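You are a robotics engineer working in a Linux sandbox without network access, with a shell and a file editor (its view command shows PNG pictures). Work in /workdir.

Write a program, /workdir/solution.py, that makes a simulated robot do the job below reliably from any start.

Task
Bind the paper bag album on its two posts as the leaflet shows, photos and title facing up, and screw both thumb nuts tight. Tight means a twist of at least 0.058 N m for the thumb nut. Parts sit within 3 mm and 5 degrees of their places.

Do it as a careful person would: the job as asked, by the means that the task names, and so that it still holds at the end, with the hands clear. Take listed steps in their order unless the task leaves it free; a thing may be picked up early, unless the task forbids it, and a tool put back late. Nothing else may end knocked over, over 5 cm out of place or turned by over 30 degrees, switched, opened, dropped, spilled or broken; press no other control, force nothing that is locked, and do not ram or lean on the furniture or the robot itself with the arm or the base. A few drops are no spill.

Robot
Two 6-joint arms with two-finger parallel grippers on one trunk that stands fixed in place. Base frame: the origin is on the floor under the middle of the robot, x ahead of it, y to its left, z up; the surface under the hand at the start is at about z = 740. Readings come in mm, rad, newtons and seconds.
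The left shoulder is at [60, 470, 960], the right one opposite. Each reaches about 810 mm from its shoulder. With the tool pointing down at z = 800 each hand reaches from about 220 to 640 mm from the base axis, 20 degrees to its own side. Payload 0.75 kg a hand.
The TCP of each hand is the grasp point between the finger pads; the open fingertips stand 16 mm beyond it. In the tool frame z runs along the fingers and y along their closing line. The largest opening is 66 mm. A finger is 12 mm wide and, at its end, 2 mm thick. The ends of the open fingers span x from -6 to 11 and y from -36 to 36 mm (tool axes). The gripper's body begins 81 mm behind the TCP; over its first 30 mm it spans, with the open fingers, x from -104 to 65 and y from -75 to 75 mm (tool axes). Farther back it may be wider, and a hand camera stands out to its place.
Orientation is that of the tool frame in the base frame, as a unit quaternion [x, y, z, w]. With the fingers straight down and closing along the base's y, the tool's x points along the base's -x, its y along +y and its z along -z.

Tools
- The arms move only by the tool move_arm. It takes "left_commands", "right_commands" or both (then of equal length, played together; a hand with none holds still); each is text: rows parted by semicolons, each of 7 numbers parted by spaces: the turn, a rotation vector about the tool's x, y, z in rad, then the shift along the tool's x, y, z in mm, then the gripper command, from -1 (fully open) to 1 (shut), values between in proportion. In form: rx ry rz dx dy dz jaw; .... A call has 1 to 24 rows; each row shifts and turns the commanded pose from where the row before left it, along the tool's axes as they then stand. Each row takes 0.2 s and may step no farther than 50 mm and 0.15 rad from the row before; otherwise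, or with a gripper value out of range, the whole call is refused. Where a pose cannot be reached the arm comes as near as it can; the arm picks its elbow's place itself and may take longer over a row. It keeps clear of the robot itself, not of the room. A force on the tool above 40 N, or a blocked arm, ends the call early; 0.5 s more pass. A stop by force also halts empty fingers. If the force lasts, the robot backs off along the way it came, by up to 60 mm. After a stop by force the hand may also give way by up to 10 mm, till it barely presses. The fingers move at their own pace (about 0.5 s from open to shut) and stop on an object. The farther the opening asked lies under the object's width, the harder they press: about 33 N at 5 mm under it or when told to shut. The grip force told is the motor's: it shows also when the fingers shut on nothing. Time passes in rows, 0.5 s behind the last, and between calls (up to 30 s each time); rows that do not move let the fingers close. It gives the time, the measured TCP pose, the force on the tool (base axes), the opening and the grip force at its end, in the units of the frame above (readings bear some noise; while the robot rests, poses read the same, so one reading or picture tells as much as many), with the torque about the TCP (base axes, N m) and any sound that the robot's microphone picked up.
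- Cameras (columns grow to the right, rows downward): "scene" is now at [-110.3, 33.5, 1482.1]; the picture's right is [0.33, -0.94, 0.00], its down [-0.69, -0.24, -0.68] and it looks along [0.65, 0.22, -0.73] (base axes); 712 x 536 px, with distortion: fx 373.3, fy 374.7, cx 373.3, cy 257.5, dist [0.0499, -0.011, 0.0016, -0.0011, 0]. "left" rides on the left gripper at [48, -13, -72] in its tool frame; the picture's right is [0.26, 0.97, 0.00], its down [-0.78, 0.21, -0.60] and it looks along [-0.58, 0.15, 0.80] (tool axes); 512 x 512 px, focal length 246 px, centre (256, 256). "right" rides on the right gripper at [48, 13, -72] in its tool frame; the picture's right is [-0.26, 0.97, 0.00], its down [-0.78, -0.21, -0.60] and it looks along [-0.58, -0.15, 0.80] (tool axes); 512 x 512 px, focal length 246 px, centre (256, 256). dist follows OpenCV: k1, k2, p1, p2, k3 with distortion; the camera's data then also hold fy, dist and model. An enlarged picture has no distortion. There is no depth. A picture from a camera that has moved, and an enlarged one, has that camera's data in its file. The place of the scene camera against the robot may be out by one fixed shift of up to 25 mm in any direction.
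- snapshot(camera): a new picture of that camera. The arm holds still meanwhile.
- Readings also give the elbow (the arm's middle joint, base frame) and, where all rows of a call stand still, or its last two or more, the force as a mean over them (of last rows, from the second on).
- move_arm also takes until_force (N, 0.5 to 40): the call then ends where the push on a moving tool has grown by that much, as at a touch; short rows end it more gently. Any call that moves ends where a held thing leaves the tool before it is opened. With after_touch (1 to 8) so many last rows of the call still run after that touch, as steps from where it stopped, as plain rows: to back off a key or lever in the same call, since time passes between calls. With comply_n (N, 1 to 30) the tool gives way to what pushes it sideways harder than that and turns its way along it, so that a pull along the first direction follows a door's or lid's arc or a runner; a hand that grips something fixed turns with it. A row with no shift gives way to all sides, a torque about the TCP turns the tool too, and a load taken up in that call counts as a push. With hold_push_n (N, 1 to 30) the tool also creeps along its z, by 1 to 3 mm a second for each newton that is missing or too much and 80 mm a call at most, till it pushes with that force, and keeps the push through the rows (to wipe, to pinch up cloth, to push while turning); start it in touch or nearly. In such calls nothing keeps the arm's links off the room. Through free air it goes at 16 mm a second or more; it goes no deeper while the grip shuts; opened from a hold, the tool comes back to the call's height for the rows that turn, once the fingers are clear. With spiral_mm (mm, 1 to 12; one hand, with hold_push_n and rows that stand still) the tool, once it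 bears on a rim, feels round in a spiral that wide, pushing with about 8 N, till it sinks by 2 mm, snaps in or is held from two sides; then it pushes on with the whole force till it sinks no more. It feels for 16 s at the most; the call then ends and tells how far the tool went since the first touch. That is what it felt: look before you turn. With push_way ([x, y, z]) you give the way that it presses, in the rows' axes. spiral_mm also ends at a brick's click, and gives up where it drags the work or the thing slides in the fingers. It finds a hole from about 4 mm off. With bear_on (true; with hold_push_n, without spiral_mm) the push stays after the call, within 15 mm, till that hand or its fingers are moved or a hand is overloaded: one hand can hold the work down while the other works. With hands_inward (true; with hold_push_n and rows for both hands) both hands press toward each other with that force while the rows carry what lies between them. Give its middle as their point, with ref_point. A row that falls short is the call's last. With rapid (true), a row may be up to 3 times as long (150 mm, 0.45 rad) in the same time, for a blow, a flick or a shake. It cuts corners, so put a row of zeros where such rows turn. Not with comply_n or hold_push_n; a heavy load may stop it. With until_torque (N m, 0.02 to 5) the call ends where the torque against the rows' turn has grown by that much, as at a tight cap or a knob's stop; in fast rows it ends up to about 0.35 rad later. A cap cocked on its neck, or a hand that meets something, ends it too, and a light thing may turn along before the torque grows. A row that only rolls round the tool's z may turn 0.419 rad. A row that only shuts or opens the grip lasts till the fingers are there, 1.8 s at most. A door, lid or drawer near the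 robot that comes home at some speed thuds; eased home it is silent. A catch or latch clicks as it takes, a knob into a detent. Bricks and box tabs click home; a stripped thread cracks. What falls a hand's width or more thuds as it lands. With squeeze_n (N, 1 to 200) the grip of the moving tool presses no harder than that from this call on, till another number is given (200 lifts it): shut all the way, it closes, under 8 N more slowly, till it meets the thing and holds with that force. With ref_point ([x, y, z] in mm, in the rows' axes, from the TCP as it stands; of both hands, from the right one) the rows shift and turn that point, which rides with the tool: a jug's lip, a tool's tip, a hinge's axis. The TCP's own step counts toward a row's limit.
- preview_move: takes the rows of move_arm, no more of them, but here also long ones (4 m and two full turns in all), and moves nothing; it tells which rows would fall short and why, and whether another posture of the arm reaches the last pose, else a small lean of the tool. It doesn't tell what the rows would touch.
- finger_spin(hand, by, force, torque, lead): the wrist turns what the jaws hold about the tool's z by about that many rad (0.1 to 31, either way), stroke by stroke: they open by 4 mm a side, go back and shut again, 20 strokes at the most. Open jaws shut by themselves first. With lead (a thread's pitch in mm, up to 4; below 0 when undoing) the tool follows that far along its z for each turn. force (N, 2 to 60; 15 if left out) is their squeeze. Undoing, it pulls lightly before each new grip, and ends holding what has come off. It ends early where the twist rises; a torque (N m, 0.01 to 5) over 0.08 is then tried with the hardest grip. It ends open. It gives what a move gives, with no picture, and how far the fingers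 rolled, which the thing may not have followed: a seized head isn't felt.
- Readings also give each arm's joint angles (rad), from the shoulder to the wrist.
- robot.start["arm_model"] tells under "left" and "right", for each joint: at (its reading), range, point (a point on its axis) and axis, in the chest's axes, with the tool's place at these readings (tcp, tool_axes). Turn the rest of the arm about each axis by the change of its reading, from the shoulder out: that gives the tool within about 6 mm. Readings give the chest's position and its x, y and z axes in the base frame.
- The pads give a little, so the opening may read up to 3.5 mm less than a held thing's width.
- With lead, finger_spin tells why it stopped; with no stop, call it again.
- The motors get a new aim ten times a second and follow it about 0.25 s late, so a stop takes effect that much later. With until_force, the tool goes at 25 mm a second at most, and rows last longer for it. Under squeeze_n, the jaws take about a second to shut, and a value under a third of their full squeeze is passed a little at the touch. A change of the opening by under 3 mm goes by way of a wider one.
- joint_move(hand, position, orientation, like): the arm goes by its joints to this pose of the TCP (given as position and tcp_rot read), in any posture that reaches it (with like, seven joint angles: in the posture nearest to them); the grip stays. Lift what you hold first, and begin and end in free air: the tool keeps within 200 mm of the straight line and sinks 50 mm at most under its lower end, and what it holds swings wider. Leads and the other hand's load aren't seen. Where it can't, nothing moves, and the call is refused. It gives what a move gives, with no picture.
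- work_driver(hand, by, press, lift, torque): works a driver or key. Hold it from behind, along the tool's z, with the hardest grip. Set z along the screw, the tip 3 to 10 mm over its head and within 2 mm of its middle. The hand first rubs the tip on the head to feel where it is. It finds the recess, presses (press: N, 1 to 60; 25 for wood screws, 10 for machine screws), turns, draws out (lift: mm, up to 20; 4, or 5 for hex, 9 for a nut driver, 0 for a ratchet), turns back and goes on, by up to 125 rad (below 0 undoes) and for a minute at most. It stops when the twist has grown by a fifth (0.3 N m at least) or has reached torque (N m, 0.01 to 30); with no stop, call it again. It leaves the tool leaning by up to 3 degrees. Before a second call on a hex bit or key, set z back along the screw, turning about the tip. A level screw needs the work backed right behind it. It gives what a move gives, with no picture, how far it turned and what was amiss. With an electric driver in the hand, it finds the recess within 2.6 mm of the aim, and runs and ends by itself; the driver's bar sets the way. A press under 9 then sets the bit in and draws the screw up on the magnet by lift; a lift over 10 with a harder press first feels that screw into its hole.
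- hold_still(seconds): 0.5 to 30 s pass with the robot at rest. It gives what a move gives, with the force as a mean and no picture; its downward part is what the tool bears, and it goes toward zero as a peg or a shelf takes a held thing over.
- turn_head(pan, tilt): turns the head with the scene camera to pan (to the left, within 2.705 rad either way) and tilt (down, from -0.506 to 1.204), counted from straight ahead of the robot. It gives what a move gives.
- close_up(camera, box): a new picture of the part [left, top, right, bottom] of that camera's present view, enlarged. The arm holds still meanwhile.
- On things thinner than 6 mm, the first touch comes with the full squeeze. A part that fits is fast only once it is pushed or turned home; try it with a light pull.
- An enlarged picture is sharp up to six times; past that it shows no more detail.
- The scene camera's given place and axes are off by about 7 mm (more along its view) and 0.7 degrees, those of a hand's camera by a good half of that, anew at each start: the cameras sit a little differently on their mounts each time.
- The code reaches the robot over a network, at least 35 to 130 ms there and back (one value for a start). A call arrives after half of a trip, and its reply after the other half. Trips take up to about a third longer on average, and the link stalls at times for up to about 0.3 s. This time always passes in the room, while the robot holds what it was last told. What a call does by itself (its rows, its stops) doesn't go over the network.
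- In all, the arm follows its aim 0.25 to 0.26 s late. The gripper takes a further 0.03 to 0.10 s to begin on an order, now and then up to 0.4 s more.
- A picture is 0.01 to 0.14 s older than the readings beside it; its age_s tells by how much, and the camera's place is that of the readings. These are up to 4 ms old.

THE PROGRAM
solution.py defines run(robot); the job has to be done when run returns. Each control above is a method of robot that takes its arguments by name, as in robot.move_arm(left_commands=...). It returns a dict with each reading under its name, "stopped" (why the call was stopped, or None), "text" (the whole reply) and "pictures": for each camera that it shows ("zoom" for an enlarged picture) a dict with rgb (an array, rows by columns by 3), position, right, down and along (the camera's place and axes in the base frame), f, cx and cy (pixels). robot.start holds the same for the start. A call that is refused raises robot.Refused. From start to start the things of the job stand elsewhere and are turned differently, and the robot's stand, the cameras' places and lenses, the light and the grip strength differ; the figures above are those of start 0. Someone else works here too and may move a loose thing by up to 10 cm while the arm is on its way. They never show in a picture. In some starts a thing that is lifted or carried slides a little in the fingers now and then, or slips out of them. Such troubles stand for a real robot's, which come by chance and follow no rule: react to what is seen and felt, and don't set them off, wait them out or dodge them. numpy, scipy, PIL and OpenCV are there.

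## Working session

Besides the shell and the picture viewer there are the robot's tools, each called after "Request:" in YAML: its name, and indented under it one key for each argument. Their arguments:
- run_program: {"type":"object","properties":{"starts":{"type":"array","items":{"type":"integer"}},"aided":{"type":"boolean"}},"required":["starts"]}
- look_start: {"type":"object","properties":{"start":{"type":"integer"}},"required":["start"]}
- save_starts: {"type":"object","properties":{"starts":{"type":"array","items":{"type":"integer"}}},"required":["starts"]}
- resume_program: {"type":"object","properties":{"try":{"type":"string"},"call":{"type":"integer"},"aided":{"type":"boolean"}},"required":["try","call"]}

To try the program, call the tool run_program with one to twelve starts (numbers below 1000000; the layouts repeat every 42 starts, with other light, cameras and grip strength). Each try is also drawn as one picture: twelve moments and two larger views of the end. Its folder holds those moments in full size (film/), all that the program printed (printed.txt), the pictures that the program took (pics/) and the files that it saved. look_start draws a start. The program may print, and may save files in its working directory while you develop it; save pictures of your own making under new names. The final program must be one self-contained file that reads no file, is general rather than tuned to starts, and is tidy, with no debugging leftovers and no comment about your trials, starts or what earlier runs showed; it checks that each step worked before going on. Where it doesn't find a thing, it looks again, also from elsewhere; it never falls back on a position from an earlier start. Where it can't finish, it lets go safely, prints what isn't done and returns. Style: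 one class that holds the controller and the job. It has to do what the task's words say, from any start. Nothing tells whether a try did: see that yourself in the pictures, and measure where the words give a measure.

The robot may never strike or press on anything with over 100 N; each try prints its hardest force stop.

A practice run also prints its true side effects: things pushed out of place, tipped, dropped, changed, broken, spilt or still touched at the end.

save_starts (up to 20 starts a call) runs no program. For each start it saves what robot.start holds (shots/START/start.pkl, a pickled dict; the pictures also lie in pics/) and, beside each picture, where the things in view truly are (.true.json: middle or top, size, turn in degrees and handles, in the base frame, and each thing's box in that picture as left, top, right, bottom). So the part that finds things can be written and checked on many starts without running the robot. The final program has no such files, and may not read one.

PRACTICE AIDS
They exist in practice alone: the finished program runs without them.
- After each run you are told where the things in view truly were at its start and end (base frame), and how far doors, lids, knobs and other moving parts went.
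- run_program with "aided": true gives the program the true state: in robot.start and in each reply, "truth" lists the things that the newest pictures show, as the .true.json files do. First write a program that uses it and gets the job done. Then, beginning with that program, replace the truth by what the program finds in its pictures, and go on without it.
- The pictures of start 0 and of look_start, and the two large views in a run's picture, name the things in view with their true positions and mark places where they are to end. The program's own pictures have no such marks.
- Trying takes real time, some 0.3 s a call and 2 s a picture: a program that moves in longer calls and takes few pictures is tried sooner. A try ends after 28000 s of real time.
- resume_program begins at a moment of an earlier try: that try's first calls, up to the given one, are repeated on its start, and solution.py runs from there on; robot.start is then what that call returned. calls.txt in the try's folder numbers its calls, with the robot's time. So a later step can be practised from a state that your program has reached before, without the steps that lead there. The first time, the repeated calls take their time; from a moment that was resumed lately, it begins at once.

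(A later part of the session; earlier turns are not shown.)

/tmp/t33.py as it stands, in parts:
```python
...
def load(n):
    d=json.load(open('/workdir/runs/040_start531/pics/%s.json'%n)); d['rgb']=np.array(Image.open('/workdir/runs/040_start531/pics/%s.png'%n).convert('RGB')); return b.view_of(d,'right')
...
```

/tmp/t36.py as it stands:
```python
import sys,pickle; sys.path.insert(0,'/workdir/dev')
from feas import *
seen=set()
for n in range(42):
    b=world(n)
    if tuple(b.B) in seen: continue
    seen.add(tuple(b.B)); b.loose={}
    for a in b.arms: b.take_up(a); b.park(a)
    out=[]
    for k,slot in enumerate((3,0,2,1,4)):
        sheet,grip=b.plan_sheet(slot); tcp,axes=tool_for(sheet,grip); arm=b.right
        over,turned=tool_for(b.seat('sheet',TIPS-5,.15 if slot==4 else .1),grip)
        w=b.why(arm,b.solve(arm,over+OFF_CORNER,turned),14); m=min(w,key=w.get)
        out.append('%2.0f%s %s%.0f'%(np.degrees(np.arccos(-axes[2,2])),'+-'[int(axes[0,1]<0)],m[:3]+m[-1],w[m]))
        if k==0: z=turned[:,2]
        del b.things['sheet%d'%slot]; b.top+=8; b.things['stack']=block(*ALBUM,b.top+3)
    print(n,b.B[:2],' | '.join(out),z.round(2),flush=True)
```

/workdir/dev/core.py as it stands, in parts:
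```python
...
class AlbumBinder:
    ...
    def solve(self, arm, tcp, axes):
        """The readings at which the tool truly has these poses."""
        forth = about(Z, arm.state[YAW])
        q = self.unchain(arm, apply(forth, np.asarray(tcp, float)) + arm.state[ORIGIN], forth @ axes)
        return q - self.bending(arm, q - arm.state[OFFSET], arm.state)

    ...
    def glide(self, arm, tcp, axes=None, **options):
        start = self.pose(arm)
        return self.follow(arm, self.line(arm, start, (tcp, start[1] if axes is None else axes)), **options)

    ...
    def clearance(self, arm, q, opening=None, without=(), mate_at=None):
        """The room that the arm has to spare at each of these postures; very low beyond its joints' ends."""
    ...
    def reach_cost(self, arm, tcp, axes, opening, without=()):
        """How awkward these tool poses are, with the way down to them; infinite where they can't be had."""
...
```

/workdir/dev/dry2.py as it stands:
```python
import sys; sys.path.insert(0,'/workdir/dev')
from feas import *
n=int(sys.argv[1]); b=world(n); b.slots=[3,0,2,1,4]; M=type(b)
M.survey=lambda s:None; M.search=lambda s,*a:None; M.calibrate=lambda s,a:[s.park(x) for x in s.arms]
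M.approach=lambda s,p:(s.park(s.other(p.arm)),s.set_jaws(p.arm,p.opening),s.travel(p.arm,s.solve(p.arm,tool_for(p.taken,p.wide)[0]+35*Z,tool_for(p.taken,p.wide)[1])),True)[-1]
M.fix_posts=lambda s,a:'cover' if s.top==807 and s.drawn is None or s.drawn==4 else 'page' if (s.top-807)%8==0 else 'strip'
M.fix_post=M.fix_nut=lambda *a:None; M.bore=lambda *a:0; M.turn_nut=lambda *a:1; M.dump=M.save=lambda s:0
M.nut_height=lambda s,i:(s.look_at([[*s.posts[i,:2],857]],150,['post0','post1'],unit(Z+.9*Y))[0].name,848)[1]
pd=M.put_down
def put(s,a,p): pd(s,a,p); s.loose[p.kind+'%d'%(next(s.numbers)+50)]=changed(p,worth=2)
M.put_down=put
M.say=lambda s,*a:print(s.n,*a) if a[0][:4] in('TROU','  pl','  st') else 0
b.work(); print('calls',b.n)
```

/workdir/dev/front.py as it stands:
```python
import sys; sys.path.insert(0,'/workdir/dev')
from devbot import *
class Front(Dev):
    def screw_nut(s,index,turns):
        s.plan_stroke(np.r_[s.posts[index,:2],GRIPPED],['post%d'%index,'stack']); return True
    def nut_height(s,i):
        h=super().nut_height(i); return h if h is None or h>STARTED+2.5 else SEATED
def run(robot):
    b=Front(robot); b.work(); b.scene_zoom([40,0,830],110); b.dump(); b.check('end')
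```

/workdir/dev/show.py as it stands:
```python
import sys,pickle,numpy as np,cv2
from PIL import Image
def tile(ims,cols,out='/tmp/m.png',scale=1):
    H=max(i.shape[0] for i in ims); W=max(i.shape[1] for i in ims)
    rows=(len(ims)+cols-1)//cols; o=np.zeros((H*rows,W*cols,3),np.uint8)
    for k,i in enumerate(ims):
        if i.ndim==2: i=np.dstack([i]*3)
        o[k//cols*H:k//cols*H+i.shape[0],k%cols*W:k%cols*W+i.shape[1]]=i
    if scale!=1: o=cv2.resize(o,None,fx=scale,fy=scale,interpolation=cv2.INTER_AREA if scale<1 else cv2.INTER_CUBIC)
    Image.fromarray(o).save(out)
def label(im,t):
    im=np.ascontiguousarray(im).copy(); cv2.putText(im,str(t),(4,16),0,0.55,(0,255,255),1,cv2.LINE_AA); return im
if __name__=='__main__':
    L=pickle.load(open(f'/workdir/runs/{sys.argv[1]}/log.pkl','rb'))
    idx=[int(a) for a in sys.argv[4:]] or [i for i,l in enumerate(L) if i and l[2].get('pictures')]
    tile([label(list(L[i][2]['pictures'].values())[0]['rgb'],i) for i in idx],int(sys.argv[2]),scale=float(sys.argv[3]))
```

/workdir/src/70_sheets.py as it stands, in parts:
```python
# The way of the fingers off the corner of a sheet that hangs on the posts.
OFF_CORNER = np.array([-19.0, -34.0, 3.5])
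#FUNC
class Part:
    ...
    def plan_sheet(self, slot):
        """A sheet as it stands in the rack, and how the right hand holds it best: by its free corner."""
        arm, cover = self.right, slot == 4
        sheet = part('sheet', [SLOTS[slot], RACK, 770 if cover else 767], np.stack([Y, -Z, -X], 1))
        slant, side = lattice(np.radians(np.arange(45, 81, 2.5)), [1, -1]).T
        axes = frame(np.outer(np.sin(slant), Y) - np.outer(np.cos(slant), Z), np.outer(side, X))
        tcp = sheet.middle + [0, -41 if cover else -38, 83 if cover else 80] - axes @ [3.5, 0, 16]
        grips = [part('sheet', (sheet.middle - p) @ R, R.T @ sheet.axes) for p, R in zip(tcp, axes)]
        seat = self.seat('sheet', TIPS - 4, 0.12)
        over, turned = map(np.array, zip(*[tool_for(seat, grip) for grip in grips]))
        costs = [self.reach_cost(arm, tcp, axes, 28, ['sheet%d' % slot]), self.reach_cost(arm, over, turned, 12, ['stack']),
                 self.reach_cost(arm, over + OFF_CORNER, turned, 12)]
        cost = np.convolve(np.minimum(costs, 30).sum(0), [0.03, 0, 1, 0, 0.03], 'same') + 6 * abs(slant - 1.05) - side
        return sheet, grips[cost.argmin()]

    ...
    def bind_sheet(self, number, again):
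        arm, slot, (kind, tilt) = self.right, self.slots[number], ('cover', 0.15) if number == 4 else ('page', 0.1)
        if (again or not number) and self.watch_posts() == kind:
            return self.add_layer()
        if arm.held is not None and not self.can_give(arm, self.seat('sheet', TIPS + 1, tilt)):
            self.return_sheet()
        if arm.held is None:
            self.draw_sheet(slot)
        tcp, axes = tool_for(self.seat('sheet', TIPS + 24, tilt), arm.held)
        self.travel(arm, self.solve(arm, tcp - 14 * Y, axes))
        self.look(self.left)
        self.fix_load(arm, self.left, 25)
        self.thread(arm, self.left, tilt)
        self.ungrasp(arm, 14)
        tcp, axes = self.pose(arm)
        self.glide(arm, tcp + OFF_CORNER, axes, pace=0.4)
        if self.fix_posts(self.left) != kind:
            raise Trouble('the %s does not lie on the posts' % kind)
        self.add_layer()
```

```bash
cd /workdir; python3 - <<'E'
p='src/70_sheets.py'; s=open(p).read()
s=s.replace("# The way of the fingers off the corner of a sheet that hangs on the posts.\nOFF_CORNER = np.array([-27.0, -32.0, 3.0])","X")
s=s.replace("# The way of the fingers off the corner of a sheet that hangs on the posts.\nOFF_CORNER = np.array([-19.0, -34.0, 3.5])","# The ways by which the fingers can leave the corner of a sheet that hangs on the posts.\nOFF_CORNER = np.array([[-36.0, -22.0, 2.2], [-28.0, -29.0, 3.0], [-19.0, -34.0, 3.5]])")
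s=s.replace("self.reach_cost(arm, over + OFF_CORNER, turned, 12)]","np.min([self.reach_cost(arm, over + way, turned, 12) for way in OFF_CORNER], 0)]")
s=s.replace("        self.glide(arm, tcp + OFF_CORNER, axes, pace=0.4)\n","        room = self.clearance(arm, self.solve(arm, tcp + OFF_CORNER, axes + np.zeros((3, 1, 1))), without=['stack'])\n        self.glide(arm, tcp + OFF_CORNER[room.argmax()], axes, pace=0.4)\n")
open(p,'w').write(s)
E
python3 dev/build.py; sed -i 's/w=b.why(arm,b.solve(arm,over+OFF_CORNER,turned),14)/k2=b.clearance(arm,b.solve(arm,over+OFF_CORNER,turned+np.zeros((3,1,1))),14,["stack"]).argmax(); w=b.why(arm,b.solve(arm,over+OFF_CORNER[k2],turned),14)/; s/m\[:3\]+m\[-1\]/str(k2)+m[:3]+m[-1]+":"/' /tmp/t36.py; python3 /tmp/t36.py; python3 dev/dry2.py 2 2>&1 | tail -5 | cut -c1-200
```

```text
0 [465. 180.] 52+ 0she1:17 | 52+ 0she1:17 | 45+ 0she1:2 | 45+ 0she1:2 | 48+ 0stak:19 [ 0.79  0.61 -0.06]
2 [415. 130.] 60+ 2stad:-0 | 60+ 2stad:-0 | 60+ 2stad:-0 | 60+ 2stad:-0 | 60- 2stad:8 [ 0.87  0.5  -0.05]
4 [465. -20.] 60+ 1she0:17 | 60+ 1she0:17 | 60+ 0boad:21 | 60+ 0stak:19 | 60+ 1stak:14 [ 0.87  0.5  -0.05]
5 [515. -20.] 65+ 0she0:18 | 65+ 0she0:18 | 65+ 1boad:21 | 65+ 1stak:15 | 63+ 2stak:10 [ 0.91  0.42 -0.04]
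6 [515.  30.] 60+ 1she0:17 | 60+ 1she0:17 | 60+ 0boad:21 | 60+ 0stak:19 | 60+ 1stak:14 [ 0.87  0.5  -0.05]
7 [465. 130.] 55+ 0she0:20 | 55+ 0she0:20 | 55+ 0she1:22 | 55+ 0stak:19 | 58+ 0stak:19 [ 0.82  0.57 -0.06]
8 [465.  80.] 60+ 1she0:17 | 60+ 1she0:17 | 60+ 0boad:21 | 60+ 0stak:19 | 60+ 1stak:14 [ 0.87  0.5  -0.05]
13 [465.  30.] 60+ 1she0:17 | 60+ 1she0:17 | 60+ 0boad:21 | 60+ 0stak:19 | 60+ 1stak:14 [ 0.87  0.5  -0.05]
14 [465. -70.] 65+ 0stad:18 | 65+ 0stad:18 | 65+ 1boad:21 | 65+ 1stak:15 | 65+ 2stak:10 [ 0.91  0.42 -0.04]
17 [415. -70.] 60+ 2stad:-0 | 60+ 2stad:-0 | 60+ 2stad:-0 | 60+ 2stad:-0 | 60- 2stad:8 [ 0.87  0.5  -0.05]
21 [515.  80.] 60+ 1she0:17 | 60+ 1she0:17 | 60+ 0boad:21 | 60+ 0stak:19 | 60+ 1stak:14 [ 0.87  0.5  -0.05]
37 [415.  80.] 60+ 2stad:-0 | 60+ 2stad:-0 | 60+ 2stad:-0 | 60+ 2stad:-0 | 60- 2stad:8 [ 0.87  0.5  -0.05]
40 [515. -70.] 68+ 0boad:20 | 68+ 0boad:20 | 68+ 2stak:19 | 68+ 2stak:13 | 65+ 2stak:10 [ 0.92  0.38 -0.04]
122   plan nut4 left 0.8 final [138.  259.  764.5] tool [-0.13 -0.48 -0.87] skew 0.00
138   stroke left 90 [ 0.12  0.32 -0.94]
144   plan nut5 left 0.8 final [-73.   -2.  764.5] tool [ 0.3   0.4  -0.87] skew 0.00
159   stroke left 90 [ 0.17 -0.3  -0.94]
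calls 166
```

```bash
cd /workdir; cp dev/front.py solution.py
```

```text
(no output)
```

Request:
run_program:
  starts: [546,548,549,556,563,565,566,570,573,579,584,586]
  aided: true

```text
start 546: the program ran to its end; ended at 508 s after 343 calls; force stops 0; side effects: none; picture: runs/041_start546/film.png
truly, at the start (base frame, mm): paper bag page middle [521.0, -55.0, 819.0], turned -180.0 degrees; spacer strip middle [541.0, 306.0, 760.0], turned -132.0 degrees; paper bag page middle [347.0, -55.0, 819.0], turned -180.0 degrees; spacer strip middle [349.0, 260.0, 760.0], turned -75.0 degrees; paper bag page middle [463.0, -55.0, 819.0], turned -180.0 degrees; spacer strip middle [400.0, 401.0, 760.0], turned -74.0 degrees; paper bag page middle [405.0, -55.0, 819.0], turned -180.0 degrees; spacer strip middle [520.0, 486.0, 770.0], turned -90.0 degrees; floral front cover middle [582.0, -55.0, 822.0], turned -22.0 degrees; thumb nut middle [527.0, 52.0, 765.0], turned -136.0 degrees; thumb nut middle [388.0, 97.0, 765.0], turned 17.0 degrees; post-bound back cover middle [505.0, 180.0, 826.0], turned -90.0 degrees; binding project board middle [465.0, 180.0, 774.0], turned -90.0 degrees
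truly, at the end (base frame, mm): paper bag page middle [505.0, 181.0, 810.0], turned -90.0 degrees; spacer strip middle [506.0, 232.0, 836.0], turned -90.0 degrees; paper bag page middle [505.0, 181.0, 818.0], turned -91.0 degrees; spacer strip middle [505.0, 232.0, 812.0], turned 90.0 degrees; paper bag page middle [504.0, 180.0, 826.0], turned -91.0 degrees; spacer strip middle [505.0, 233.0, 820.0], turned 89.0 degrees; paper bag page middle [506.0, 181.0, 834.0], turned -90.0 degrees; spacer strip middle [506.0, 233.0, 828.0], turned 90.0 degrees; floral front cover middle [505.0, 180.0, 839.0], turned -91.0 degrees; thumb nut middle [471.0, 232.0, 853.0], turned -148.0 degrees; thumb nut middle [541.0, 232.0, 853.0], turned 25.0 degrees; post-bound back cover middle [506.0, 180.0, 826.0], turned -90.0 degrees

start 548: the program ran to its end; ended at 490 s after 343 calls; force stops 0; side effects: none; picture: runs/041_start548/film.png
truly, at the start (base frame, mm): paper bag page middle [471.0, -105.0, 819.0], turned -180.0 degrees; spacer strip middle [283.0, 202.0, 760.0], turned -172.0 degrees; paper bag page middle [297.0, -105.0, 819.0], turned -180.0 degrees; spacer strip middle [470.0, 342.0, 770.0], turned -90.0 degrees; paper bag page middle [413.0, -105.0, 819.0], turned -180.0 degrees; spacer strip middle [510.0, 229.0, 760.0], turned 88.0 degrees; paper bag page middle [355.0, -105.0, 819.0], turned -180.0 degrees; spacer strip middle [319.0, 429.0, 760.0], turned 92.0 degrees; floral front cover middle [532.0, -105.0, 822.0], turned -18.0 degrees; thumb nut middle [553.0, 389.0, 765.0], turned 135.0 degrees; thumb nut middle [342.0, 128.0, 765.0], turned -147.0 degrees; post-bound back cover middle [455.0, 130.0, 826.0], turned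 -90.0 degrees; binding project board middle [415.0, 130.0, 774.0], turned -90.0 degrees
truly, at the end (base frame, mm): paper bag page middle [456.0, 130.0, 810.0], turned -90.0 degrees; spacer strip middle [455.0, 182.0, 812.0], turned 90.0 degrees; paper bag page middle [456.0, 129.0, 818.0], turned -90.0 degrees; spacer strip middle [455.0, 182.0, 820.0], turned 90.0 degrees; paper bag page middle [456.0, 130.0, 826.0], turned -89.0 degrees; spacer strip middle [454.0, 182.0, 836.0], turned -90.0 degrees; paper bag page middle [455.0, 129.0, 834.0], turned -90.0 degrees; spacer strip middle [455.0, 182.0, 828.0], turned -89.0 degrees; floral front cover middle [459.0, 127.0, 846.0], turned -87.0 degrees; thumb nut middle [553.0, 389.0, 765.0], turned 135.0 degrees; thumb nut middle [342.0, 128.0, 765.0], turned -147.0 degrees; cloth middle [624.0, 633.0, 746.0], its own corners [[486.0, 735.0, 743.0], [485.0, 528.0, 745.0], [775.0, 553.0, 741.0], [762.0, 691.0, 741.0]], 59% lying open
Not done: the front cover, the far nut, the near nut (the posts were not seen).

start 549: the program ran to its end; ended at 687 s after 413 calls; force stops 0; side effects: none; picture: runs/041_start549/film.png
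truly, at the start (base frame, mm): paper bag page middle [521.0, -55.0, 819.0], turned -180.0 degrees; spacer strip middle [339.0, 325.0, 760.0], turned 40.0 degrees; paper bag page middle [347.0, -55.0, 819.0], turned -180.0 degrees; spacer strip middle [370.0, 145.0, 760.0], turned -10.0 degrees; paper bag page middle [463.0, -55.0, 819.0], turned -180.0 degrees; spacer strip middle [360.0, 432.0, 760.0], turned -68.0 degrees; paper bag page middle [405.0, -55.0, 819.0], turned -180.0 degrees; spacer strip middle [461.0, 284.0, 760.0], turned 120.0 degrees; floral front cover middle [582.0, -55.0, 822.0], turned -19.0 degrees; thumb nut middle [664.0, 138.0, 747.0], turned 20.0 degrees; thumb nut middle [622.0, 293.0, 765.0], turned -141.0 degrees; post-bound back cover middle [505.0, 180.0, 826.0], turned -90.0 degrees; binding project board middle [465.0, 180.0, 774.0], turned -90.0 degrees
truly, at the end (base frame, mm): paper bag page middle [505.0, 179.0, 810.0], turned -90.0 degrees; spacer strip middle [505.0, 231.0, 820.0], turned -91.0 degrees; paper bag page middle [505.0, 179.0, 818.0], turned -91.0 degrees; spacer strip middle [505.0, 232.0, 812.0], turned 90.0 degrees; paper bag page middle [505.0, 179.0, 826.0], turned -91.0 degrees; spacer strip middle [506.0, 232.0, 828.0], turned 90.0 degrees; paper bag page middle [504.0, 180.0, 834.0], turned -91.0 degrees; spacer strip middle [505.0, 231.0, 836.0], turned -90.0 degrees; floral front cover middle [504.0, 179.0, 839.0], turned -91.0 degrees; thumb nut middle [471.0, 231.0, 853.0], turned 67.0 degrees; thumb nut middle [541.0, 231.0, 853.0], turned -78.0 degrees; post-bound back cover middle [506.0, 179.0, 826.0], turned -90.0 degrees

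start 556: the program ran to its end; ended at 521 s after 377 calls; force stops 0; side effects: none; picture: runs/041_start556/film.png
truly, at the start (base frame, mm): paper bag page middle [471.0, -105.0, 819.0], turned -180.0 degrees; spacer strip middle [328.0, 115.0, 760.0], turned 128.0 degrees; paper bag page middle [297.0, -105.0, 819.0], turned -180.0 degrees; spacer strip middle [307.0, 214.0, 760.0], turned 138.0 degrees; paper bag page middle [413.0, -105.0, 819.0], turned -180.0 degrees; spacer strip middle [498.0, 427.0, 760.0], turned -178.0 degrees; paper bag page middle [355.0, -105.0, 819.0], turned -180.0 degrees; spacer strip middle [322.0, 433.0, 760.0], turned 70.0 degrees; floral front cover middle [532.0, -105.0, 822.0], turned -20.0 degrees; thumb nut middle [289.0, 326.0, 765.0], turned 58.0 degrees; post-bound back cover middle [455.0, 130.0, 826.0], turned -90.0 degrees; binding project board middle [415.0, 130.0, 774.0], turned -90.0 degrees
truly, at the end (base frame, mm): paper bag page middle [455.0, 129.0, 810.0], turned -90.0 degrees; spacer strip middle [455.0, 181.0, 812.0], turned 90.0 degrees; paper bag page middle [456.0, 129.0, 818.0], turned -89.0 degrees; spacer strip middle [455.0, 181.0, 820.0], turned 90.0 degrees; paper bag page middle [456.0, 130.0, 826.0], turned -90.0 degrees; spacer strip middle [455.0, 182.0, 836.0], turned -90.0 degrees; paper bag page middle [455.0, 129.0, 834.0], turned -90.0 degrees; spacer strip middle [455.0, 182.0, 828.0], turned -90.0 degrees; floral front cover middle [459.0, 127.0, 846.0], turned -87.0 degrees; thumb nut middle [289.0, 326.0, 765.0], turned 58.0 degrees; thumb nut middle [324.0, 20.0, 765.0], turned -139.0 degrees; cloth middle [624.0, 633.0, 746.0], its own corners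 [[486.0, 735.0, 743.0], [485.0, 528.0, 745.0], [775.0, 553.0, 741.0], [762.0, 691.0, 741.0]], 59% lying open
Not done: the front cover, the far nut, the near nut (the posts were not seen).

start 563: the program ran to its end; ended at 579 s after 368 calls; force stops 0; side effects: none; picture: runs/041_start563/film.png
truly, at the start (base frame, mm): paper bag page middle [471.0, -305.0, 819.0], turned -180.0 degrees; spacer strip middle [470.0, 95.0, 770.0], turned -90.0 degrees; paper bag page middle [297.0, -305.0, 819.0], turned -180.0 degrees; spacer strip middle [276.0, 170.0, 760.0], turned -174.0 degrees; paper bag page middle [413.0, -305.0, 819.0], turned -180.0 degrees; spacer strip middle [339.0, 60.0, 760.0], turned -72.0 degrees; paper bag page middle [355.0, -305.0, 819.0], turned -180.0 degrees; spacer strip middle [470.0, 236.0, 770.0], turned -90.0 degrees; floral front cover middle [532.0, -305.0, 822.0], turned -17.0 degrees; thumb nut middle [504.0, 19.0, 765.0], turned 159.0 degrees; thumb nut middle [560.0, -54.0, 765.0], turned 36.0 degrees; post-bound back cover middle [455.0, -70.0, 826.0], turned -90.0 degrees; binding project board middle [415.0, -70.0, 774.0], turned -90.0 degrees
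truly, at the end (base frame, mm): paper bag page middle [455.0, -70.0, 810.0], turned -90.0 degrees; spacer strip middle [455.0, -17.0, 812.0], turned -90.0 degrees; paper bag page middle [455.0, -70.0, 818.0], turned -90.0 degrees; spacer strip middle [455.0, -17.0, 820.0], turned 90.0 degrees; paper bag page middle [455.0, -70.0, 826.0], turned -90.0 degrees; spacer strip middle [456.0, -18.0, 828.0], turned 90.0 degrees; paper bag page middle [454.0, -70.0, 834.0], turned -91.0 degrees; spacer strip middle [456.0, -17.0, 836.0], turned 89.0 degrees; floral front cover middle [454.0, -70.0, 839.0], turned -91.0 degrees; thumb nut middle [420.0, -18.0, 853.0], turned 130.0 degrees; thumb nut middle [490.0, -18.0, 853.0], turned 104.0 degrees; cloth middle [624.0, 433.0, 746.0], its own corners [[486.0, 535.0, 743.0], [485.0, 328.0, 745.0], [775.0, 353.0, 741.0], [762.0, 491.0, 741.0]], 59% lying open

start 565: the program ran to its end; ended at 572 s after 392 calls; force stops 0; side effects: none; picture: runs/041_start565/film.png
truly, at the start (base frame, mm): paper bag page middle [521.0, -255.0, 819.0], turned -180.0 degrees; spacer strip middle [618.0, 83.0, 760.0], turned 172.0 degrees; paper bag page middle [347.0, -255.0, 819.0], turned -180.0 degrees; spacer strip middle [520.0, 192.0, 770.0], turned -90.0 degrees; paper bag page middle [463.0, -255.0, 819.0], turned -180.0 degrees; spacer strip middle [339.0, 94.0, 760.0], turned -35.0 degrees; paper bag page middle [405.0, -255.0, 819.0], turned -180.0 degrees; spacer strip middle [416.0, 269.0, 760.0], turned 137.0 degrees; floral front cover middle [582.0, -255.0, 822.0], turned -17.0 degrees; thumb nut middle [462.0, 131.0, 765.0], turned -100.0 degrees; thumb nut middle [531.0, 244.0, 765.0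], turned -126.0 degrees; post-bound back cover middle [505.0, -20.0, 826.0], turned -90.0 degrees; binding project board middle [465.0, -20.0, 774.0], turned -90.0 degrees
truly, at the end (base frame, mm): paper bag page middle [505.0, -21.0, 810.0], turned -90.0 degrees; spacer strip middle [505.0, 31.0, 836.0], turned 90.0 degrees; paper bag page middle [506.0, -21.0, 818.0], turned -90.0 degrees; spacer strip middle [505.0, 32.0, 820.0], turned -90.0 degrees; paper bag page middle [506.0, -21.0, 826.0], turned -90.0 degrees; spacer strip middle [505.0, 32.0, 812.0], turned -90.0 degrees; paper bag page middle [505.0, -21.0, 834.0], turned -90.0 degrees; spacer strip middle [506.0, 33.0, 828.0], turned 90.0 degrees; floral front cover middle [508.0, -23.0, 846.0], turned -87.0 degrees; thumb nut middle [462.0, 131.0, 765.0], turned -100.0 degrees; thumb nut middle [531.0, 244.0, 765.0], turned -126.0 degrees; cloth middle [674.0, 483.0, 746.0], its own corners [[536.0, 585.0, 743.0], [535.0, 378.0, 745.0], [825.0, 403.0, 741.0], [812.0, 541.0, 741.0]], 59% lying open
Not done: the front cover, the far nut, the near nut (the posts were not seen).

start 566: the program ran to its end; ended at 604 s after 414 calls; force stops 0; side effects: none; picture: runs/041_start566/film.png
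truly, at the start (base frame, mm): paper bag page middle [521.0, -255.0, 819.0], turned -180.0 degrees; spacer strip middle [399.0, -114.0, 760.0], turned 97.0 degrees; paper bag page middle [347.0, -255.0, 819.0], turned -180.0 degrees; spacer strip middle [620.0, -61.0, 760.0], turned 3.0 degrees; paper bag page middle [463.0, -255.0, 819.0], turned -180.0 degrees; spacer strip middle [351.0, 222.0, 760.0], turned -109.0 degrees; paper bag page middle [405.0, -255.0, 819.0], turned -180.0 degrees; spacer strip middle [366.0, 303.0, 760.0], turned -108.0 degrees; floral front cover middle [582.0, -255.0, 822.0], turned -20.0 degrees; thumb nut middle [587.0, 118.0, 765.0], turned -146.0 degrees; thumb nut middle [343.0, 76.0, 765.0], turned 112.0 degrees; post-bound back cover middle [505.0, -20.0, 826.0], turned -90.0 degrees; binding project board middle [465.0, -20.0, 774.0], turned -90.0 degrees
truly, at the end (base frame, mm): paper bag page middle [504.0, -19.0, 810.0], turned -91.0 degrees; spacer strip middle [505.0, 32.0, 828.0], turned 90.0 degrees; paper bag page middle [504.0, -19.0, 818.0], turned -91.0 degrees; spacer strip middle [505.0, 33.0, 836.0], turned 89.0 degrees; paper bag page middle [505.0, -20.0, 826.0], turned -90.0 degrees; spacer strip middle [505.0, 33.0, 812.0], turned 89.0 degrees; paper bag page middle [504.0, -20.0, 834.0], turned -90.0 degrees; spacer strip middle [504.0, 33.0, 820.0], turned 90.0 degrees; floral front cover middle [504.0, -19.0, 839.0], turned -91.0 degrees; thumb nut middle [470.0, 32.0, 853.0], turned -100.0 degrees; thumb nut middle [540.0, 32.0, 853.0], turned 49.0 degrees; cloth middle [674.0, 483.0, 746.0], its own corners [[536.0, 585.0, 743.0], [535.0, 378.0, 745.0], [825.0, 403.0, 741.0], [812.0, 541.0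, 741.0]], 59% lying open

start 570: the program ran to its end; ended at 694 s after 449 calls; force stops 0; side effects: none; picture: runs/041_start570/film.png
truly, at the start (base frame, mm): paper bag page middle [521.0, -155.0, 819.0], turned -180.0 degrees; spacer strip middle [532.0, 348.0, 760.0], turned -7.0 degrees; paper bag page middle [347.0, -155.0, 819.0], turned -180.0 degrees; spacer strip middle [600.0, 353.0, 760.0], turned -178.0 degrees; paper bag page middle [463.0, -155.0, 819.0], turned -180.0 degrees; spacer strip middle [381.0, 199.0, 760.0], turned -61.0 degrees; paper bag page middle [405.0, -155.0, 819.0], turned -180.0 degrees; spacer strip middle [337.0, 344.0, 760.0], turned -27.0 degrees; floral front cover middle [582.0, -155.0, 822.0], turned -18.0 degrees; thumb nut middle [480.0, 191.0, 765.0], turned -1.0 degrees; post-bound back cover middle [505.0, 80.0, 826.0], turned -90.0 degrees; binding project board middle [465.0, 80.0, 774.0], turned -90.0 degrees
truly, at the end (base frame, mm): paper bag page middle [470.0, 86.0, 810.0], turned -85.0 degrees; spacer strip middle [465.0, 139.0, 820.0], turned -85.0 degrees; paper bag page middle [470.0, 86.0, 818.0], turned -85.0 degrees; spacer strip middle [465.0, 138.0, 828.0], turned 95.0 degrees; paper bag page middle [469.0, 86.0, 826.0], turned -86.0 degrees; spacer strip middle [465.0, 138.0, 812.0], turned -85.0 degrees; paper bag page middle [470.0, 86.0, 834.0], turned -85.0 degrees; spacer strip middle [465.0, 139.0, 836.0], turned -85.0 degrees; floral front cover middle [474.0, 84.0, 845.0], turned -81.0 degrees; thumb nut middle [295.0, 41.0, 765.0], turned 27.0 degrees; thumb nut middle [436.0, 195.0, 765.0], turned 4.0 degrees
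Not done: the front cover, the far nut, the near nut (the posts were not seen).

start 573: the program ran to its end; ended at 652 s after 444 calls; force stops 0; side effects: none; picture: runs/041_start573/film.png
truly, at the start (base frame, mm): paper bag page middle [521.0, -155.0, 819.0], turned -180.0 degrees; spacer strip middle [441.0, 342.0, 760.0], turned 176.0 degrees; paper bag page middle [347.0, -155.0, 819.0], turned -180.0 degrees; spacer strip middle [610.0, -20.0, 760.0], turned -9.0 degrees; paper bag page middle [463.0, -155.0, 819.0], turned -180.0 degrees; spacer strip middle [518.0, 269.0, 760.0], turned 147.0 degrees; paper bag page middle [405.0, -155.0, 819.0], turned -180.0 degrees; spacer strip middle [337.0, 333.0, 760.0], turned -46.0 degrees; floral front cover middle [582.0, -155.0, 822.0], turned -22.0 degrees; thumb nut middle [344.0, 71.0, 765.0], turned 111.0 degrees; thumb nut middle [446.0, 167.0, 765.0], turned 67.0 degrees; post-bound back cover middle [505.0, 80.0, 826.0], turned -90.0 degrees; binding project board middle [465.0, 80.0, 774.0], turned -90.0 degrees
truly, at the end (base frame, mm): paper bag page middle [474.0, 67.0, 810.0], turned -95.0 degrees; spacer strip middle [479.0, 120.0, 820.0], turned 85.0 degrees; paper bag page middle [475.0, 67.0, 818.0], turned -94.0 degrees; spacer strip middle [479.0, 118.0, 836.0], turned -95.0 degrees; paper bag page middle [474.0, 67.0, 826.0], turned -95.0 degrees; spacer strip middle [479.0, 119.0, 812.0], turned 85.0 degrees; paper bag page middle [474.0, 67.0, 834.0], turned -95.0 degrees; spacer strip middle [478.0, 119.0, 828.0], turned 85.0 degrees; floral front cover middle [478.0, 64.0, 845.0], turned -91.0 degrees; thumb nut middle [313.0, 72.0, 765.0],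 turned 106.0 degrees; thumb nut middle [422.0, 159.0, 765.0], turned 62.0 degrees
Not done: the front cover, the far nut, the near nut (the posts were not seen).

start 579: the program ran to its end; ended at 517 s after 347 calls; force stops 0; side effects: none; picture: runs/041_start579/film.png
truly, at the start (base frame, mm): paper bag page middle [571.0, -255.0, 819.0], turned -180.0 degrees; spacer strip middle [372.0, 114.0, 760.0], turned -165.0 degrees; paper bag page middle [397.0, -255.0, 819.0], turned -180.0 degrees; spacer strip middle [510.0, 88.0, 760.0], turned -115.0 degrees; paper bag page middle [513.0, -255.0, 819.0], turned -180.0 degrees; spacer strip middle [492.0, 265.0, 760.0], turned 177.0 degrees; paper bag page middle [455.0, -255.0, 819.0], turned -180.0 degrees; spacer strip middle [665.0, 232.0, 760.0], turned -3.0 degrees; floral front cover middle [632.0, -255.0, 822.0], turned -23.0 degrees; thumb nut middle [429.0, -96.0, 765.0], turned -52.0 degrees; thumb nut middle [427.0, 116.0, 765.0], turned 120.0 degrees; post-bound back cover middle [555.0, -20.0, 826.0], turned -90.0 degrees; binding project board middle [515.0, -20.0, 774.0], turned -90.0 degrees
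truly, at the end (base frame, mm): paper bag page middle [555.0, -20.0, 810.0], turned -91.0 degrees; spacer strip middle [555.0, 33.0, 828.0], turned 90.0 degrees; paper bag page middle [555.0, -20.0, 818.0], turned -91.0 degrees; spacer strip middle [556.0, 33.0, 820.0], turned -90.0 degrees; paper bag page middle [555.0, -20.0, 826.0], turned -90.0 degrees; spacer strip middle [556.0, 32.0, 812.0], turned -91.0 degrees; paper bag page middle [556.0, -20.0, 834.0], turned -90.0 degrees; spacer strip middle [555.0, 32.0, 836.0], turned 91.0 degrees; floral front cover middle [556.0, -19.0, 839.0], turned -89.0 degrees; thumb nut middle [520.0, 32.0, 853.0], turned 17.0 degrees; thumb nut middle [590.0, 32.0, 853.0], turned 94.0 degrees

start 584: the program ran to its end; ended at 484 s after 324 calls; force stops 0; side effects: none; picture: runs/041_start584/film.png
truly, at the start (base frame, mm): paper bag page middle [471.0, -155.0, 819.0], turned -180.0 degrees; spacer strip middle [347.0, 15.0, 760.0], turned -148.0 degrees; paper bag page middle [297.0, -155.0, 819.0], turned -180.0 degrees; spacer strip middle [557.0, 366.0, 760.0], turned -19.0 degrees; paper bag page middle [413.0, -155.0, 819.0], turned -180.0 degrees; spacer strip middle [354.0, 339.0, 760.0], turned -142.0 degrees; paper bag page middle [355.0, -155.0, 819.0], turned -180.0 degrees; spacer strip middle [424.0, 415.0, 760.0], turned -90.0 degrees; floral front cover middle [532.0, -155.0, 822.0], turned -23.0 degrees; thumb nut middle [381.0, -72.0, 765.0], turned -127.0 degrees; thumb nut middle [312.0, 166.0, 765.0], turned 24.0 degrees; post-bound back cover middle [455.0, 80.0, 826.0], turned -90.0 degrees; binding project board middle [415.0, 80.0, 774.0], turned -90.0 degrees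; album binding leaflet middle [711.0, 190.0, 873.0], turned -93.0 degrees
truly, at the end (base frame, mm): paper bag page middle [455.0, 79.0, 810.0], turned -90.0 degrees; spacer strip middle [454.0, 131.0, 836.0], turned 90.0 degrees; paper bag page middle [455.0, 79.0, 818.0], turned -89.0 degrees; spacer strip middle [454.0, 132.0, 820.0], turned -90.0 degrees; paper bag page middle [455.0, 79.0, 826.0], turned -90.0 degrees; spacer strip middle [454.0, 131.0, 812.0], turned 91.0 degrees; paper bag page middle [454.0, 79.0, 834.0], turned -90.0 degrees; spacer strip middle [455.0, 132.0, 828.0], turned 90.0 degrees; floral front cover middle [458.0, 76.0, 846.0], turned -86.0 degrees; thumb nut middle [381.0, -72.0, 765.0], turned -127.0 degrees; thumb nut middle [312.0, 166.0, 765.0], turned 24.0 degrees; cloth middle [624.0, 583.0, 746.0], its own corners [[486.0, 685.0, 743.0], [485.0, 478.0, 745.0], [775.0, 503.0, 741.0], [762.0, 641.0, 741.0]], 59% lying open
Not done: the front cover, the far nut, the near nut (the posts were not seen).

start 586: the program ran to its end; ended at 578 s after 387 calls; force stops 0; side effects: none; picture: runs/041_start586/film.png
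truly, at the start (base frame, mm): paper bag page middle [571.0, -305.0, 819.0], turned -180.0 degrees; spacer strip middle [437.0, 251.0, 760.0], turned 83.0 degrees; paper bag page middle [397.0, -305.0, 819.0], turned -180.0 degrees; spacer strip middle [657.0, 95.0, 760.0], turned 21.0 degrees; paper bag page middle [513.0, -305.0, 819.0], turned -180.0 degrees; spacer strip middle [570.0, 189.0, 770.0], turned -90.0 degrees; paper bag page middle [455.0, -305.0, 819.0], turned -180.0 degrees; spacer strip middle [387.0, -8.0, 760.0], turned 137.0 degrees; floral front cover middle [632.0, -305.0, 822.0], turned -19.0 degrees; thumb nut middle [327.0, -163.0, 747.0], turned -144.0 degrees; thumb nut middle [570.0, 17.0, 765.0], turned -32.0 degrees; post-bound back cover middle [555.0, -70.0, 826.0], turned -90.0 degrees; binding project board middle [515.0, -70.0, 774.0], turned -90.0 degrees
truly, at the end (base frame, mm): paper bag page middle [555.0, -70.0, 810.0], turned -90.0 degrees; spacer strip middle [555.0, -17.0, 828.0], turned 90.0 degrees; paper bag page middle [556.0, -69.0, 818.0], turned -89.0 degrees; spacer strip middle [556.0, -17.0, 836.0], turned 89.0 degrees; paper bag page middle [555.0, -70.0, 826.0], turned -90.0 degrees; spacer strip middle [556.0, -18.0, 812.0], turned -90.0 degrees; paper bag page middle [554.0, -70.0, 834.0], turned -91.0 degrees; spacer strip middle [554.0, -17.0, 820.0], turned -90.0 degrees; floral front cover middle [553.0, -69.0, 839.0], turned -91.0 degrees; thumb nut middle [520.0, -18.0, 853.0], turned 133.0 degrees; thumb nut middle [590.0, -18.0, 853.0], turned -27.0 degrees
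```

```bash
cd /workdir; cp /tmp/sol_040.py solution.py; grep -n "bind_sheet\|cover" runs/041_start548/out.txt | tail -5; tail -45 runs/041_start548/out.txt | cut -c1-200
```

```text
225:330   TRUTH page[41, 0, 810] y-90 t0; strip[40, 52, 812] y90 t0; page[41, -1, 818] y-90 t0; strip[40, 52, 820] y90 t0; page[41, 0, 826] y-89 t0; strip[39, 52, 836] y-90 t0; page[40, -1, 834] y-90 t0; strip[40, 52, 828] y-89 t0; cover[44, -3, 846] y-87 t6; nut[138, 259, 765] y135 t0; nut[-73, -2, 765] y-147 t0; cover[40, 0, 826] y-90 t0; board[0, 0, 774] y-90 t0;
226:331 STEP bind_sheet (4, 4) t 479.2 real 452
236:340 TROUBLE RuntimeError('the posts were not seen') watch_posts:1541 < bind_sheet:1610
237:341   TRUTH page[41, 0, 810] y-90 t0; strip[40, 52, 812] y90 t0; page[41, -1, 818] y-90 t0; strip[40, 52, 820] y90 t0; page[41, 0, 826] y-89 t0; strip[39, 52, 836] y-90 t0; page[40, -1, 834] y-90 t0; strip[40, 52, 828] y-89 t0; cover[44, -3, 846] y-87 t6; nut[138, 259, 765] y135 t0; nut[-73, -2, 765] y-147 t0; cover[40, 0, 826] y-90 t0; board[0, 0, 774] y-90 t0;
238:343   TRUTH page[41, 0, 810] y-90 t0; strip[40, 52, 812] y90 t0; page[41, -1, 818] y-90 t0; strip[40, 52, 820] y90 t0; page[41, 0, 826] y-89 t0; strip[39, 52, 836] y-90 t0; page[40, -1, 834] y-90 t0; strip[40, 52, 828] y-89 t0; cover[44, -3, 846] y-87 t6; nut[138, 259, 765] y135 t0; nut[-73, -2, 765] y-147 t0;
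304   posts fit 0.17 [ 4.73 51.36 75.36 51.8 ]
304   uppermost None
306 look left True 3.0 [ 0.15  0.22 -0.38]
307   posts fit 0.10 [ 5.62 54.66 75.62 51.21]
307   uppermost None
307 TROUBLE RuntimeError('the posts were not seen') watch_posts:1541 < bind_sheet:1610
308   TRUTH page[41, 0, 810] y-90 t0; strip[40, 52, 812] y90 t0; page[41, -1, 818] y-90 t0; strip[40, 52, 820] y90 t0; page[41, 0, 826] y-89 t0; strip[39, 52, 836] y-90 t0; page[40, -1, 834] y-90 t0; 
309 STEP bind_sheet (4, 2) t 453.6 real 430
311 look left True 8.6 [ 0.18 -0.14 -0.08]
312   posts fit 0.19 [ 6.02 48.83 76.37 49.44]
312   uppermost None
314 look left True -2.4 [ 0.04 -0.2   0.55]
315   posts fit 0.06 [ 6.05 55.47 75.29 51.33]
315   uppermost None
317 look left True -5.9 [-0.1   0.2  -0.28]
318   posts fit 0.16 [ 6.12 47.98 76.59 48.75]
318   uppermost None
318 TROUBLE RuntimeError('the posts were not seen') watch_posts:1541 < bind_sheet:1610
319   TRUTH page[41, 0, 810] y-90 t0; strip[40, 52, 812] y90 t0; page[41, -1, 818] y-90 t0; strip[40, 52, 820] y90 t0; page[41, 0, 826] y-89 t0; strip[39, 52, 836] y-90 t0; page[40, -1, 834] y-90 t0; 
320 STEP bind_sheet (4, 3) t 464.3 real 440
322 look left True 10.6 [ 0.53 -0.08  0.58]
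323   posts fit 0.18 [ 6.68 47.82 76.26 49.21]
323   uppermost None
325 look left True 1.6 [-0.4   0.38 -0.21]
326   posts fit 0.12 [ 5.68 54.68 75.51 51.4 ]
326   uppermost None
328 look left True -11.2 [ 0.16  0.26 -0.14]
329   posts fit 0.19 [ 6.5  48.39 76.74 48.89]
329   uppermost None
329 TROUBLE RuntimeError('the posts were not seen') watch_posts:1541 < bind_sheet:1610
330   TRUTH page[41, 0, 810] y-90 t0; strip[40, 52, 812] y90 t0; page[41, -1, 818] y-90 t0; strip[40, 52, 820] y90 t0; page[41, 0, 826] y-89 t0; strip[39, 52, 836] y-90 t0; page[40, -1, 834] y-90 t0; 
331 STEP bind_sheet (4, 4) t 479.2 real 452
333 look left True -2.0 [-0.1  -0.26 -0.01]
334   posts fit 0.18 [ 6.96 47.61 76.67 49.24]
334   uppermost None
336 look left True 3.3 [ 0.07  0.26 -0.01]
337   posts fit 0.19 [ 6.37 47.96 76.56 48.7 ]
337   uppermost None
339 look left True -4.5 [-0.08 -0.09 -0.26]
340   posts fit 0.15 [ 5.97 48.33 76.47 48.93]
340   uppermost None
340 TROUBLE RuntimeError('the posts were not seen') watch_posts:1541 < bind_sheet:1610
341   TRUTH page[41, 0, 810] y-90 t0; strip[40, 52, 812] y90 t0; page[41, -1, 818] y-90 t0; strip[40, 52, 820] y90 t0; page[41, 0, 826] y-89 t0; strip[39, 52, 836] y-90 t0; page[40, -1, 834] y-90 t0; 
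343   TRUTH page[41, 0, 810] y-90 t0; strip[40, 52, 812] y90 t0; page[41, -1, 818] y-90 t0; strip[40, 52, 820] y90 t0; page[41, 0, 826] y-89 t0; strip[39, 52, 836] y-90 t0; page[40, -1, 834] y-90 t0; 
343 CHECK end
```

```bash
cd /workdir; for s in 548 565 566; do echo == $s; awk '/STEP bind_sheet \(4, 0\)/{f=1} f{print; n++} n>26{exit}' runs/041_start$s/out.txt | cut -c1-170 | grep -v TRUTH; done; grep -h TROUBLE runs/041_*/out.txt | cut -d' ' -f2- | sort | uniq -c
```

```text
== 548
267 STEP bind_sheet (4, 0) t 393.1 real 378
268   jaws 30 -> 29.8 0.0 dt 1.3
270 look right True 3.3 [0.32 0.09 0.08]
273   settle 2.42 in 2
274   jaws 0 -> 2.7 19.8 dt 1.0
281 look left True 0.4 [-0.07 -0.21 -0.09]
282   holes fit 0.66 moved [ 0.2  -0.14  0.6   0.19 -0.26  0.83] rel [ -1.77 -13.49  23.96  -1.7  -13.63  24.11]
283   settle 2.00 in 1
284   holes fit 0.45 moved [ 0.58  0.45 -0.4   0.58  0.22 -0.48] rel [-1.03  1.16 10.89 -0.97  1.3  11.32]
286   settle 0.51 in 2
289   holes fit 0.51 moved [-0.69 -0.45  0.74 -0.69 -0.6   1.  ] rel [ 0.52  0.68 -2.93  0.59  0.34 -2.48]
290   jaws 14 -> 13.6 0.2 dt 1.4
292   posts fit 0.17 [ 7.21 50.41 76.89 49.91]
292   uppermost None
292 TROUBLE RuntimeError('the cover does not lie on the posts') bind_sheet:1626
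298 STEP bind_sheet (4, 1) t 443.2 real 419
300 look left True 1.2 [-0.03 -0.11  0.13]
301   posts fit 0.19 [ 6.74 48.61 76.67 49.34]
301   uppermost None
303 look left True -0.2 [-0.13  0.17  0.29]
304   posts fit 0.17 [ 4.73 51.36 75.36 51.8 ]
304   uppermost None
306 look left True 3.0 [ 0.15  0.22 -0.38]
307   posts fit 0.10 [ 5.62 54.66 75.62 51.21]
307   uppermost None
307 TROUBLE RuntimeError('the posts were not seen') watch_posts:1541 < bind_sheet:1610
== 565
311 STEP bind_sheet (4, 0) t 461.1 real 423
312   jaws 30 -> 29.6 0.3 dt 1.5
314 look right True 2.4 [-0.05 -0.08 -0.08]
317   settle 1.07 in 2
318   jaws 0 -> 2.3 33.4 dt 1.0
324 look left True -1.4 [-0.12 -0.06 -0.14]
325   holes fit 0.51 moved [ 0.03  0.76 -1.09  0.03  0.71 -1.42] rel [ -1.84 -13.13  21.52  -1.71 -13.17  20.77]
327   settle 1.79 in 2
328   holes fit 0.40 moved [-0.77 -0.09  0.29 -0.77  0.05  0.36] rel [-1.87  1.73 10.18 -1.74  2.17 10.12]
329   holes fit 0.49 moved [-0.97  0.21  1.09 -0.97  0.31  1.45] rel [-2.07  2.03 10.98 -1.95  2.42 11.21]
333   settle 0.53 in 4
336   holes fit 0.40 moved [-0.01 -0.76  1.34 -0.01 -0.57  1.73] rel [-0.66  0.57 -1.3  -0.53  0.76 -1.21]
337   holes fit 0.44 moved [-0.17 -0.65  0.71 -0.17 -0.22  0.86] rel [-0.82  0.68 -1.93 -0.7   1.11 -2.08]
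338   jaws 14 -> 14.4 0.1 dt 1.4
340   posts fit 0.20 [ 5.02 50.85 75.18 51.68]
340   uppermost None
340 TROUBLE RuntimeError('the cover does not lie on the posts') bind_sheet:1626
347 STEP bind_sheet (4, 1) t 516.4 real 469
349 look left True 10.7 [-0.   -0.83  0.78]
350   posts fit 0.25 [ 6.66 48.14 76.68 49.67]
350   uppermost None
352 look left True -3.1 [ 0.41  1.03 -0.47]
353   posts fit 0.18 [ 5.13 51.27 74.88 51.24]
353   uppermost None
355 look left True -5.7 [-0.25 -0.2  -0.29]
356   posts fit 0.12 [ 5.27 54.63 75.51 51.59]
== 566
327 STEP bind_sheet (4, 0) t 480.7 real 464
328   jaws 30 -> 30.3 0.0 dt 1.1
330 look right True 3.8 [ 0.16  0.43 -0.13]
331   settle 1.01 in 0
332   jaws 0 -> 2.2 30.1 dt 1.0
338 look left True 2.2 [-0.25 -0.33 -0.11]
339   holes fit 0.56 moved [ 0.1  -0.04 -0.65  0.1  -0.13 -0.9 ] rel [  1.17 -15.01  23.8    1.33 -15.23  23.63]
341   settle 1.84 in 2
342   holes fit 0.42 moved [-0.63 -0.84 -0.11 -0.63 -0.75 -0.23] rel [ 0.13 -1.68 10.26  0.29 -1.04 10.04]
343   holes fit 0.41 moved [-0.59 -0.64  0.16 -0.59 -0.84  0.19] rel [ 0.17 -1.48 10.53  0.33 -1.12 10.46]
344   holes fit 0.40 moved [ 32.77   2.45  -0.8   38.55 -24.46   3.5 ] rel [ 0.11 -1.39 10.07  0.27 -0.9   9.82]
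345   holes fit 0.36 moved [-32.3    9.3   -0.8  -27.03  36.07  -4.98] rel [ 0.42 -1.62 11.25  0.58 -1.24 11.43]
346   holes fit 0.16 moved [ 24.34   9.53 -22.12  39.92 -13.03 -22.1 ] rel [-37.92  -9.91  -8.67 -43.89  17.43 -16.93]
347   holes fit 0.21 moved [-36.4   12.04 -11.21 -24.89  26.38 -20.21] rel [ 21.78 -20.44   4.41  12.71 -55.28   3.55]
349   settle 0.66 in 2
352   holes fit 0.45 moved [-0.34  0.22  0.99 -0.34 -0.15  1.44] rel [ 0.21  0.08 -4.04  0.37 -0.49 -4.07]
353   jaws 14 -> 14.4 0.3 dt 1.1
355   posts fit 0.44 [ 3.97 51.51 74.01 51.61]
355   uppermost cover
355 CHECK bind_sheet4
355 STEP fasten (1, 0) t 513.7 real 500
355   plan nut19 left 0.9 final [-122.13   96.72  764.5 ] tool [ 0.32  0.38 -0.87] skew 0.00
358   jaws 25.0 -> 27.0 0.7 dt 2.6
360 look left True 8.1 [ 0.21 -0.32  0.31]
361   loose fit 0.48 share 1.00 [-122.61   95.81  764.5 ] moved [-0.48 -0.92  0.  ] 0.0
362   settle 0.53 in 0
363   settle 0.45 in 0
      6 TROUBLE RuntimeError('the cover does not lie on the posts') bind_sheet:1626
     24 TROUBLE RuntimeError('the posts were not seen') watch_posts:1541 < bind_sheet:1610
```

```bash
cd /workdir; cat dev/sv.py | head -30; python3 dev/sv.py 041_start548 3 1 289 292 301 >/dev/null 2>&1; ls runs/041_start548 | head -8; python3 - <<'E'
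import pickle,numpy as np
from scipy.spatial.transform import Rotation
np.set_printoptions(precision=1,suppress=True,linewidth=200)
for s,rng in ((548,range(286,294)),(565,range(333,341)),(566,range(349,356))):
  L=pickle.load(open('/workdir/runs/041_start%d/log.pkl'%s,'rb'))
  for l in L:
    if l[0] in rng and 'right_position' in l[3]:
        r=l[3]; tr=[t for t in r.get('truth',[]) if 'floral' in t.get('name','')] if isinstance(r.get('truth'),list) else ''
        print(s,l[0],l[1],np.array(r['right_position']),r['right_grip_width'],np.array(r['right_ft_force']),[(t['at'],t['yaw'],t.get('tilt'),t['foot_top_z']) for t in tr])
E
```

```text
import sys,glob,pickle
sys.path.insert(0,'/workdir/dev')
from show import *
run=glob.glob('/workdir/runs/%s*'%sys.argv[1])[0]
fs=[f for a in sys.argv[4:] for f in sorted(glob.glob(run+'/v%s*.pkl'%(a.zfill(4) if a.isdigit() else a)))]
tile([label(pickle.load(open(f,'rb')).rgb,f.split('/')[-1][1:-4]) for f in fs],int(sys.argv[2]),scale=float(sys.argv[3]))
calls.txt
ck_bind_sheet0.pkl
ck_bind_sheet1.pkl
ck_bind_sheet2.pkl
ck_bind_sheet3.pkl
ck_bind_strip1.pkl
ck_bind_strip2.pkl
ck_bind_strip3.pklTraceback (most recent call last):
  File "<stdin>", line 9, in <module>
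KeyError: 'at'
```

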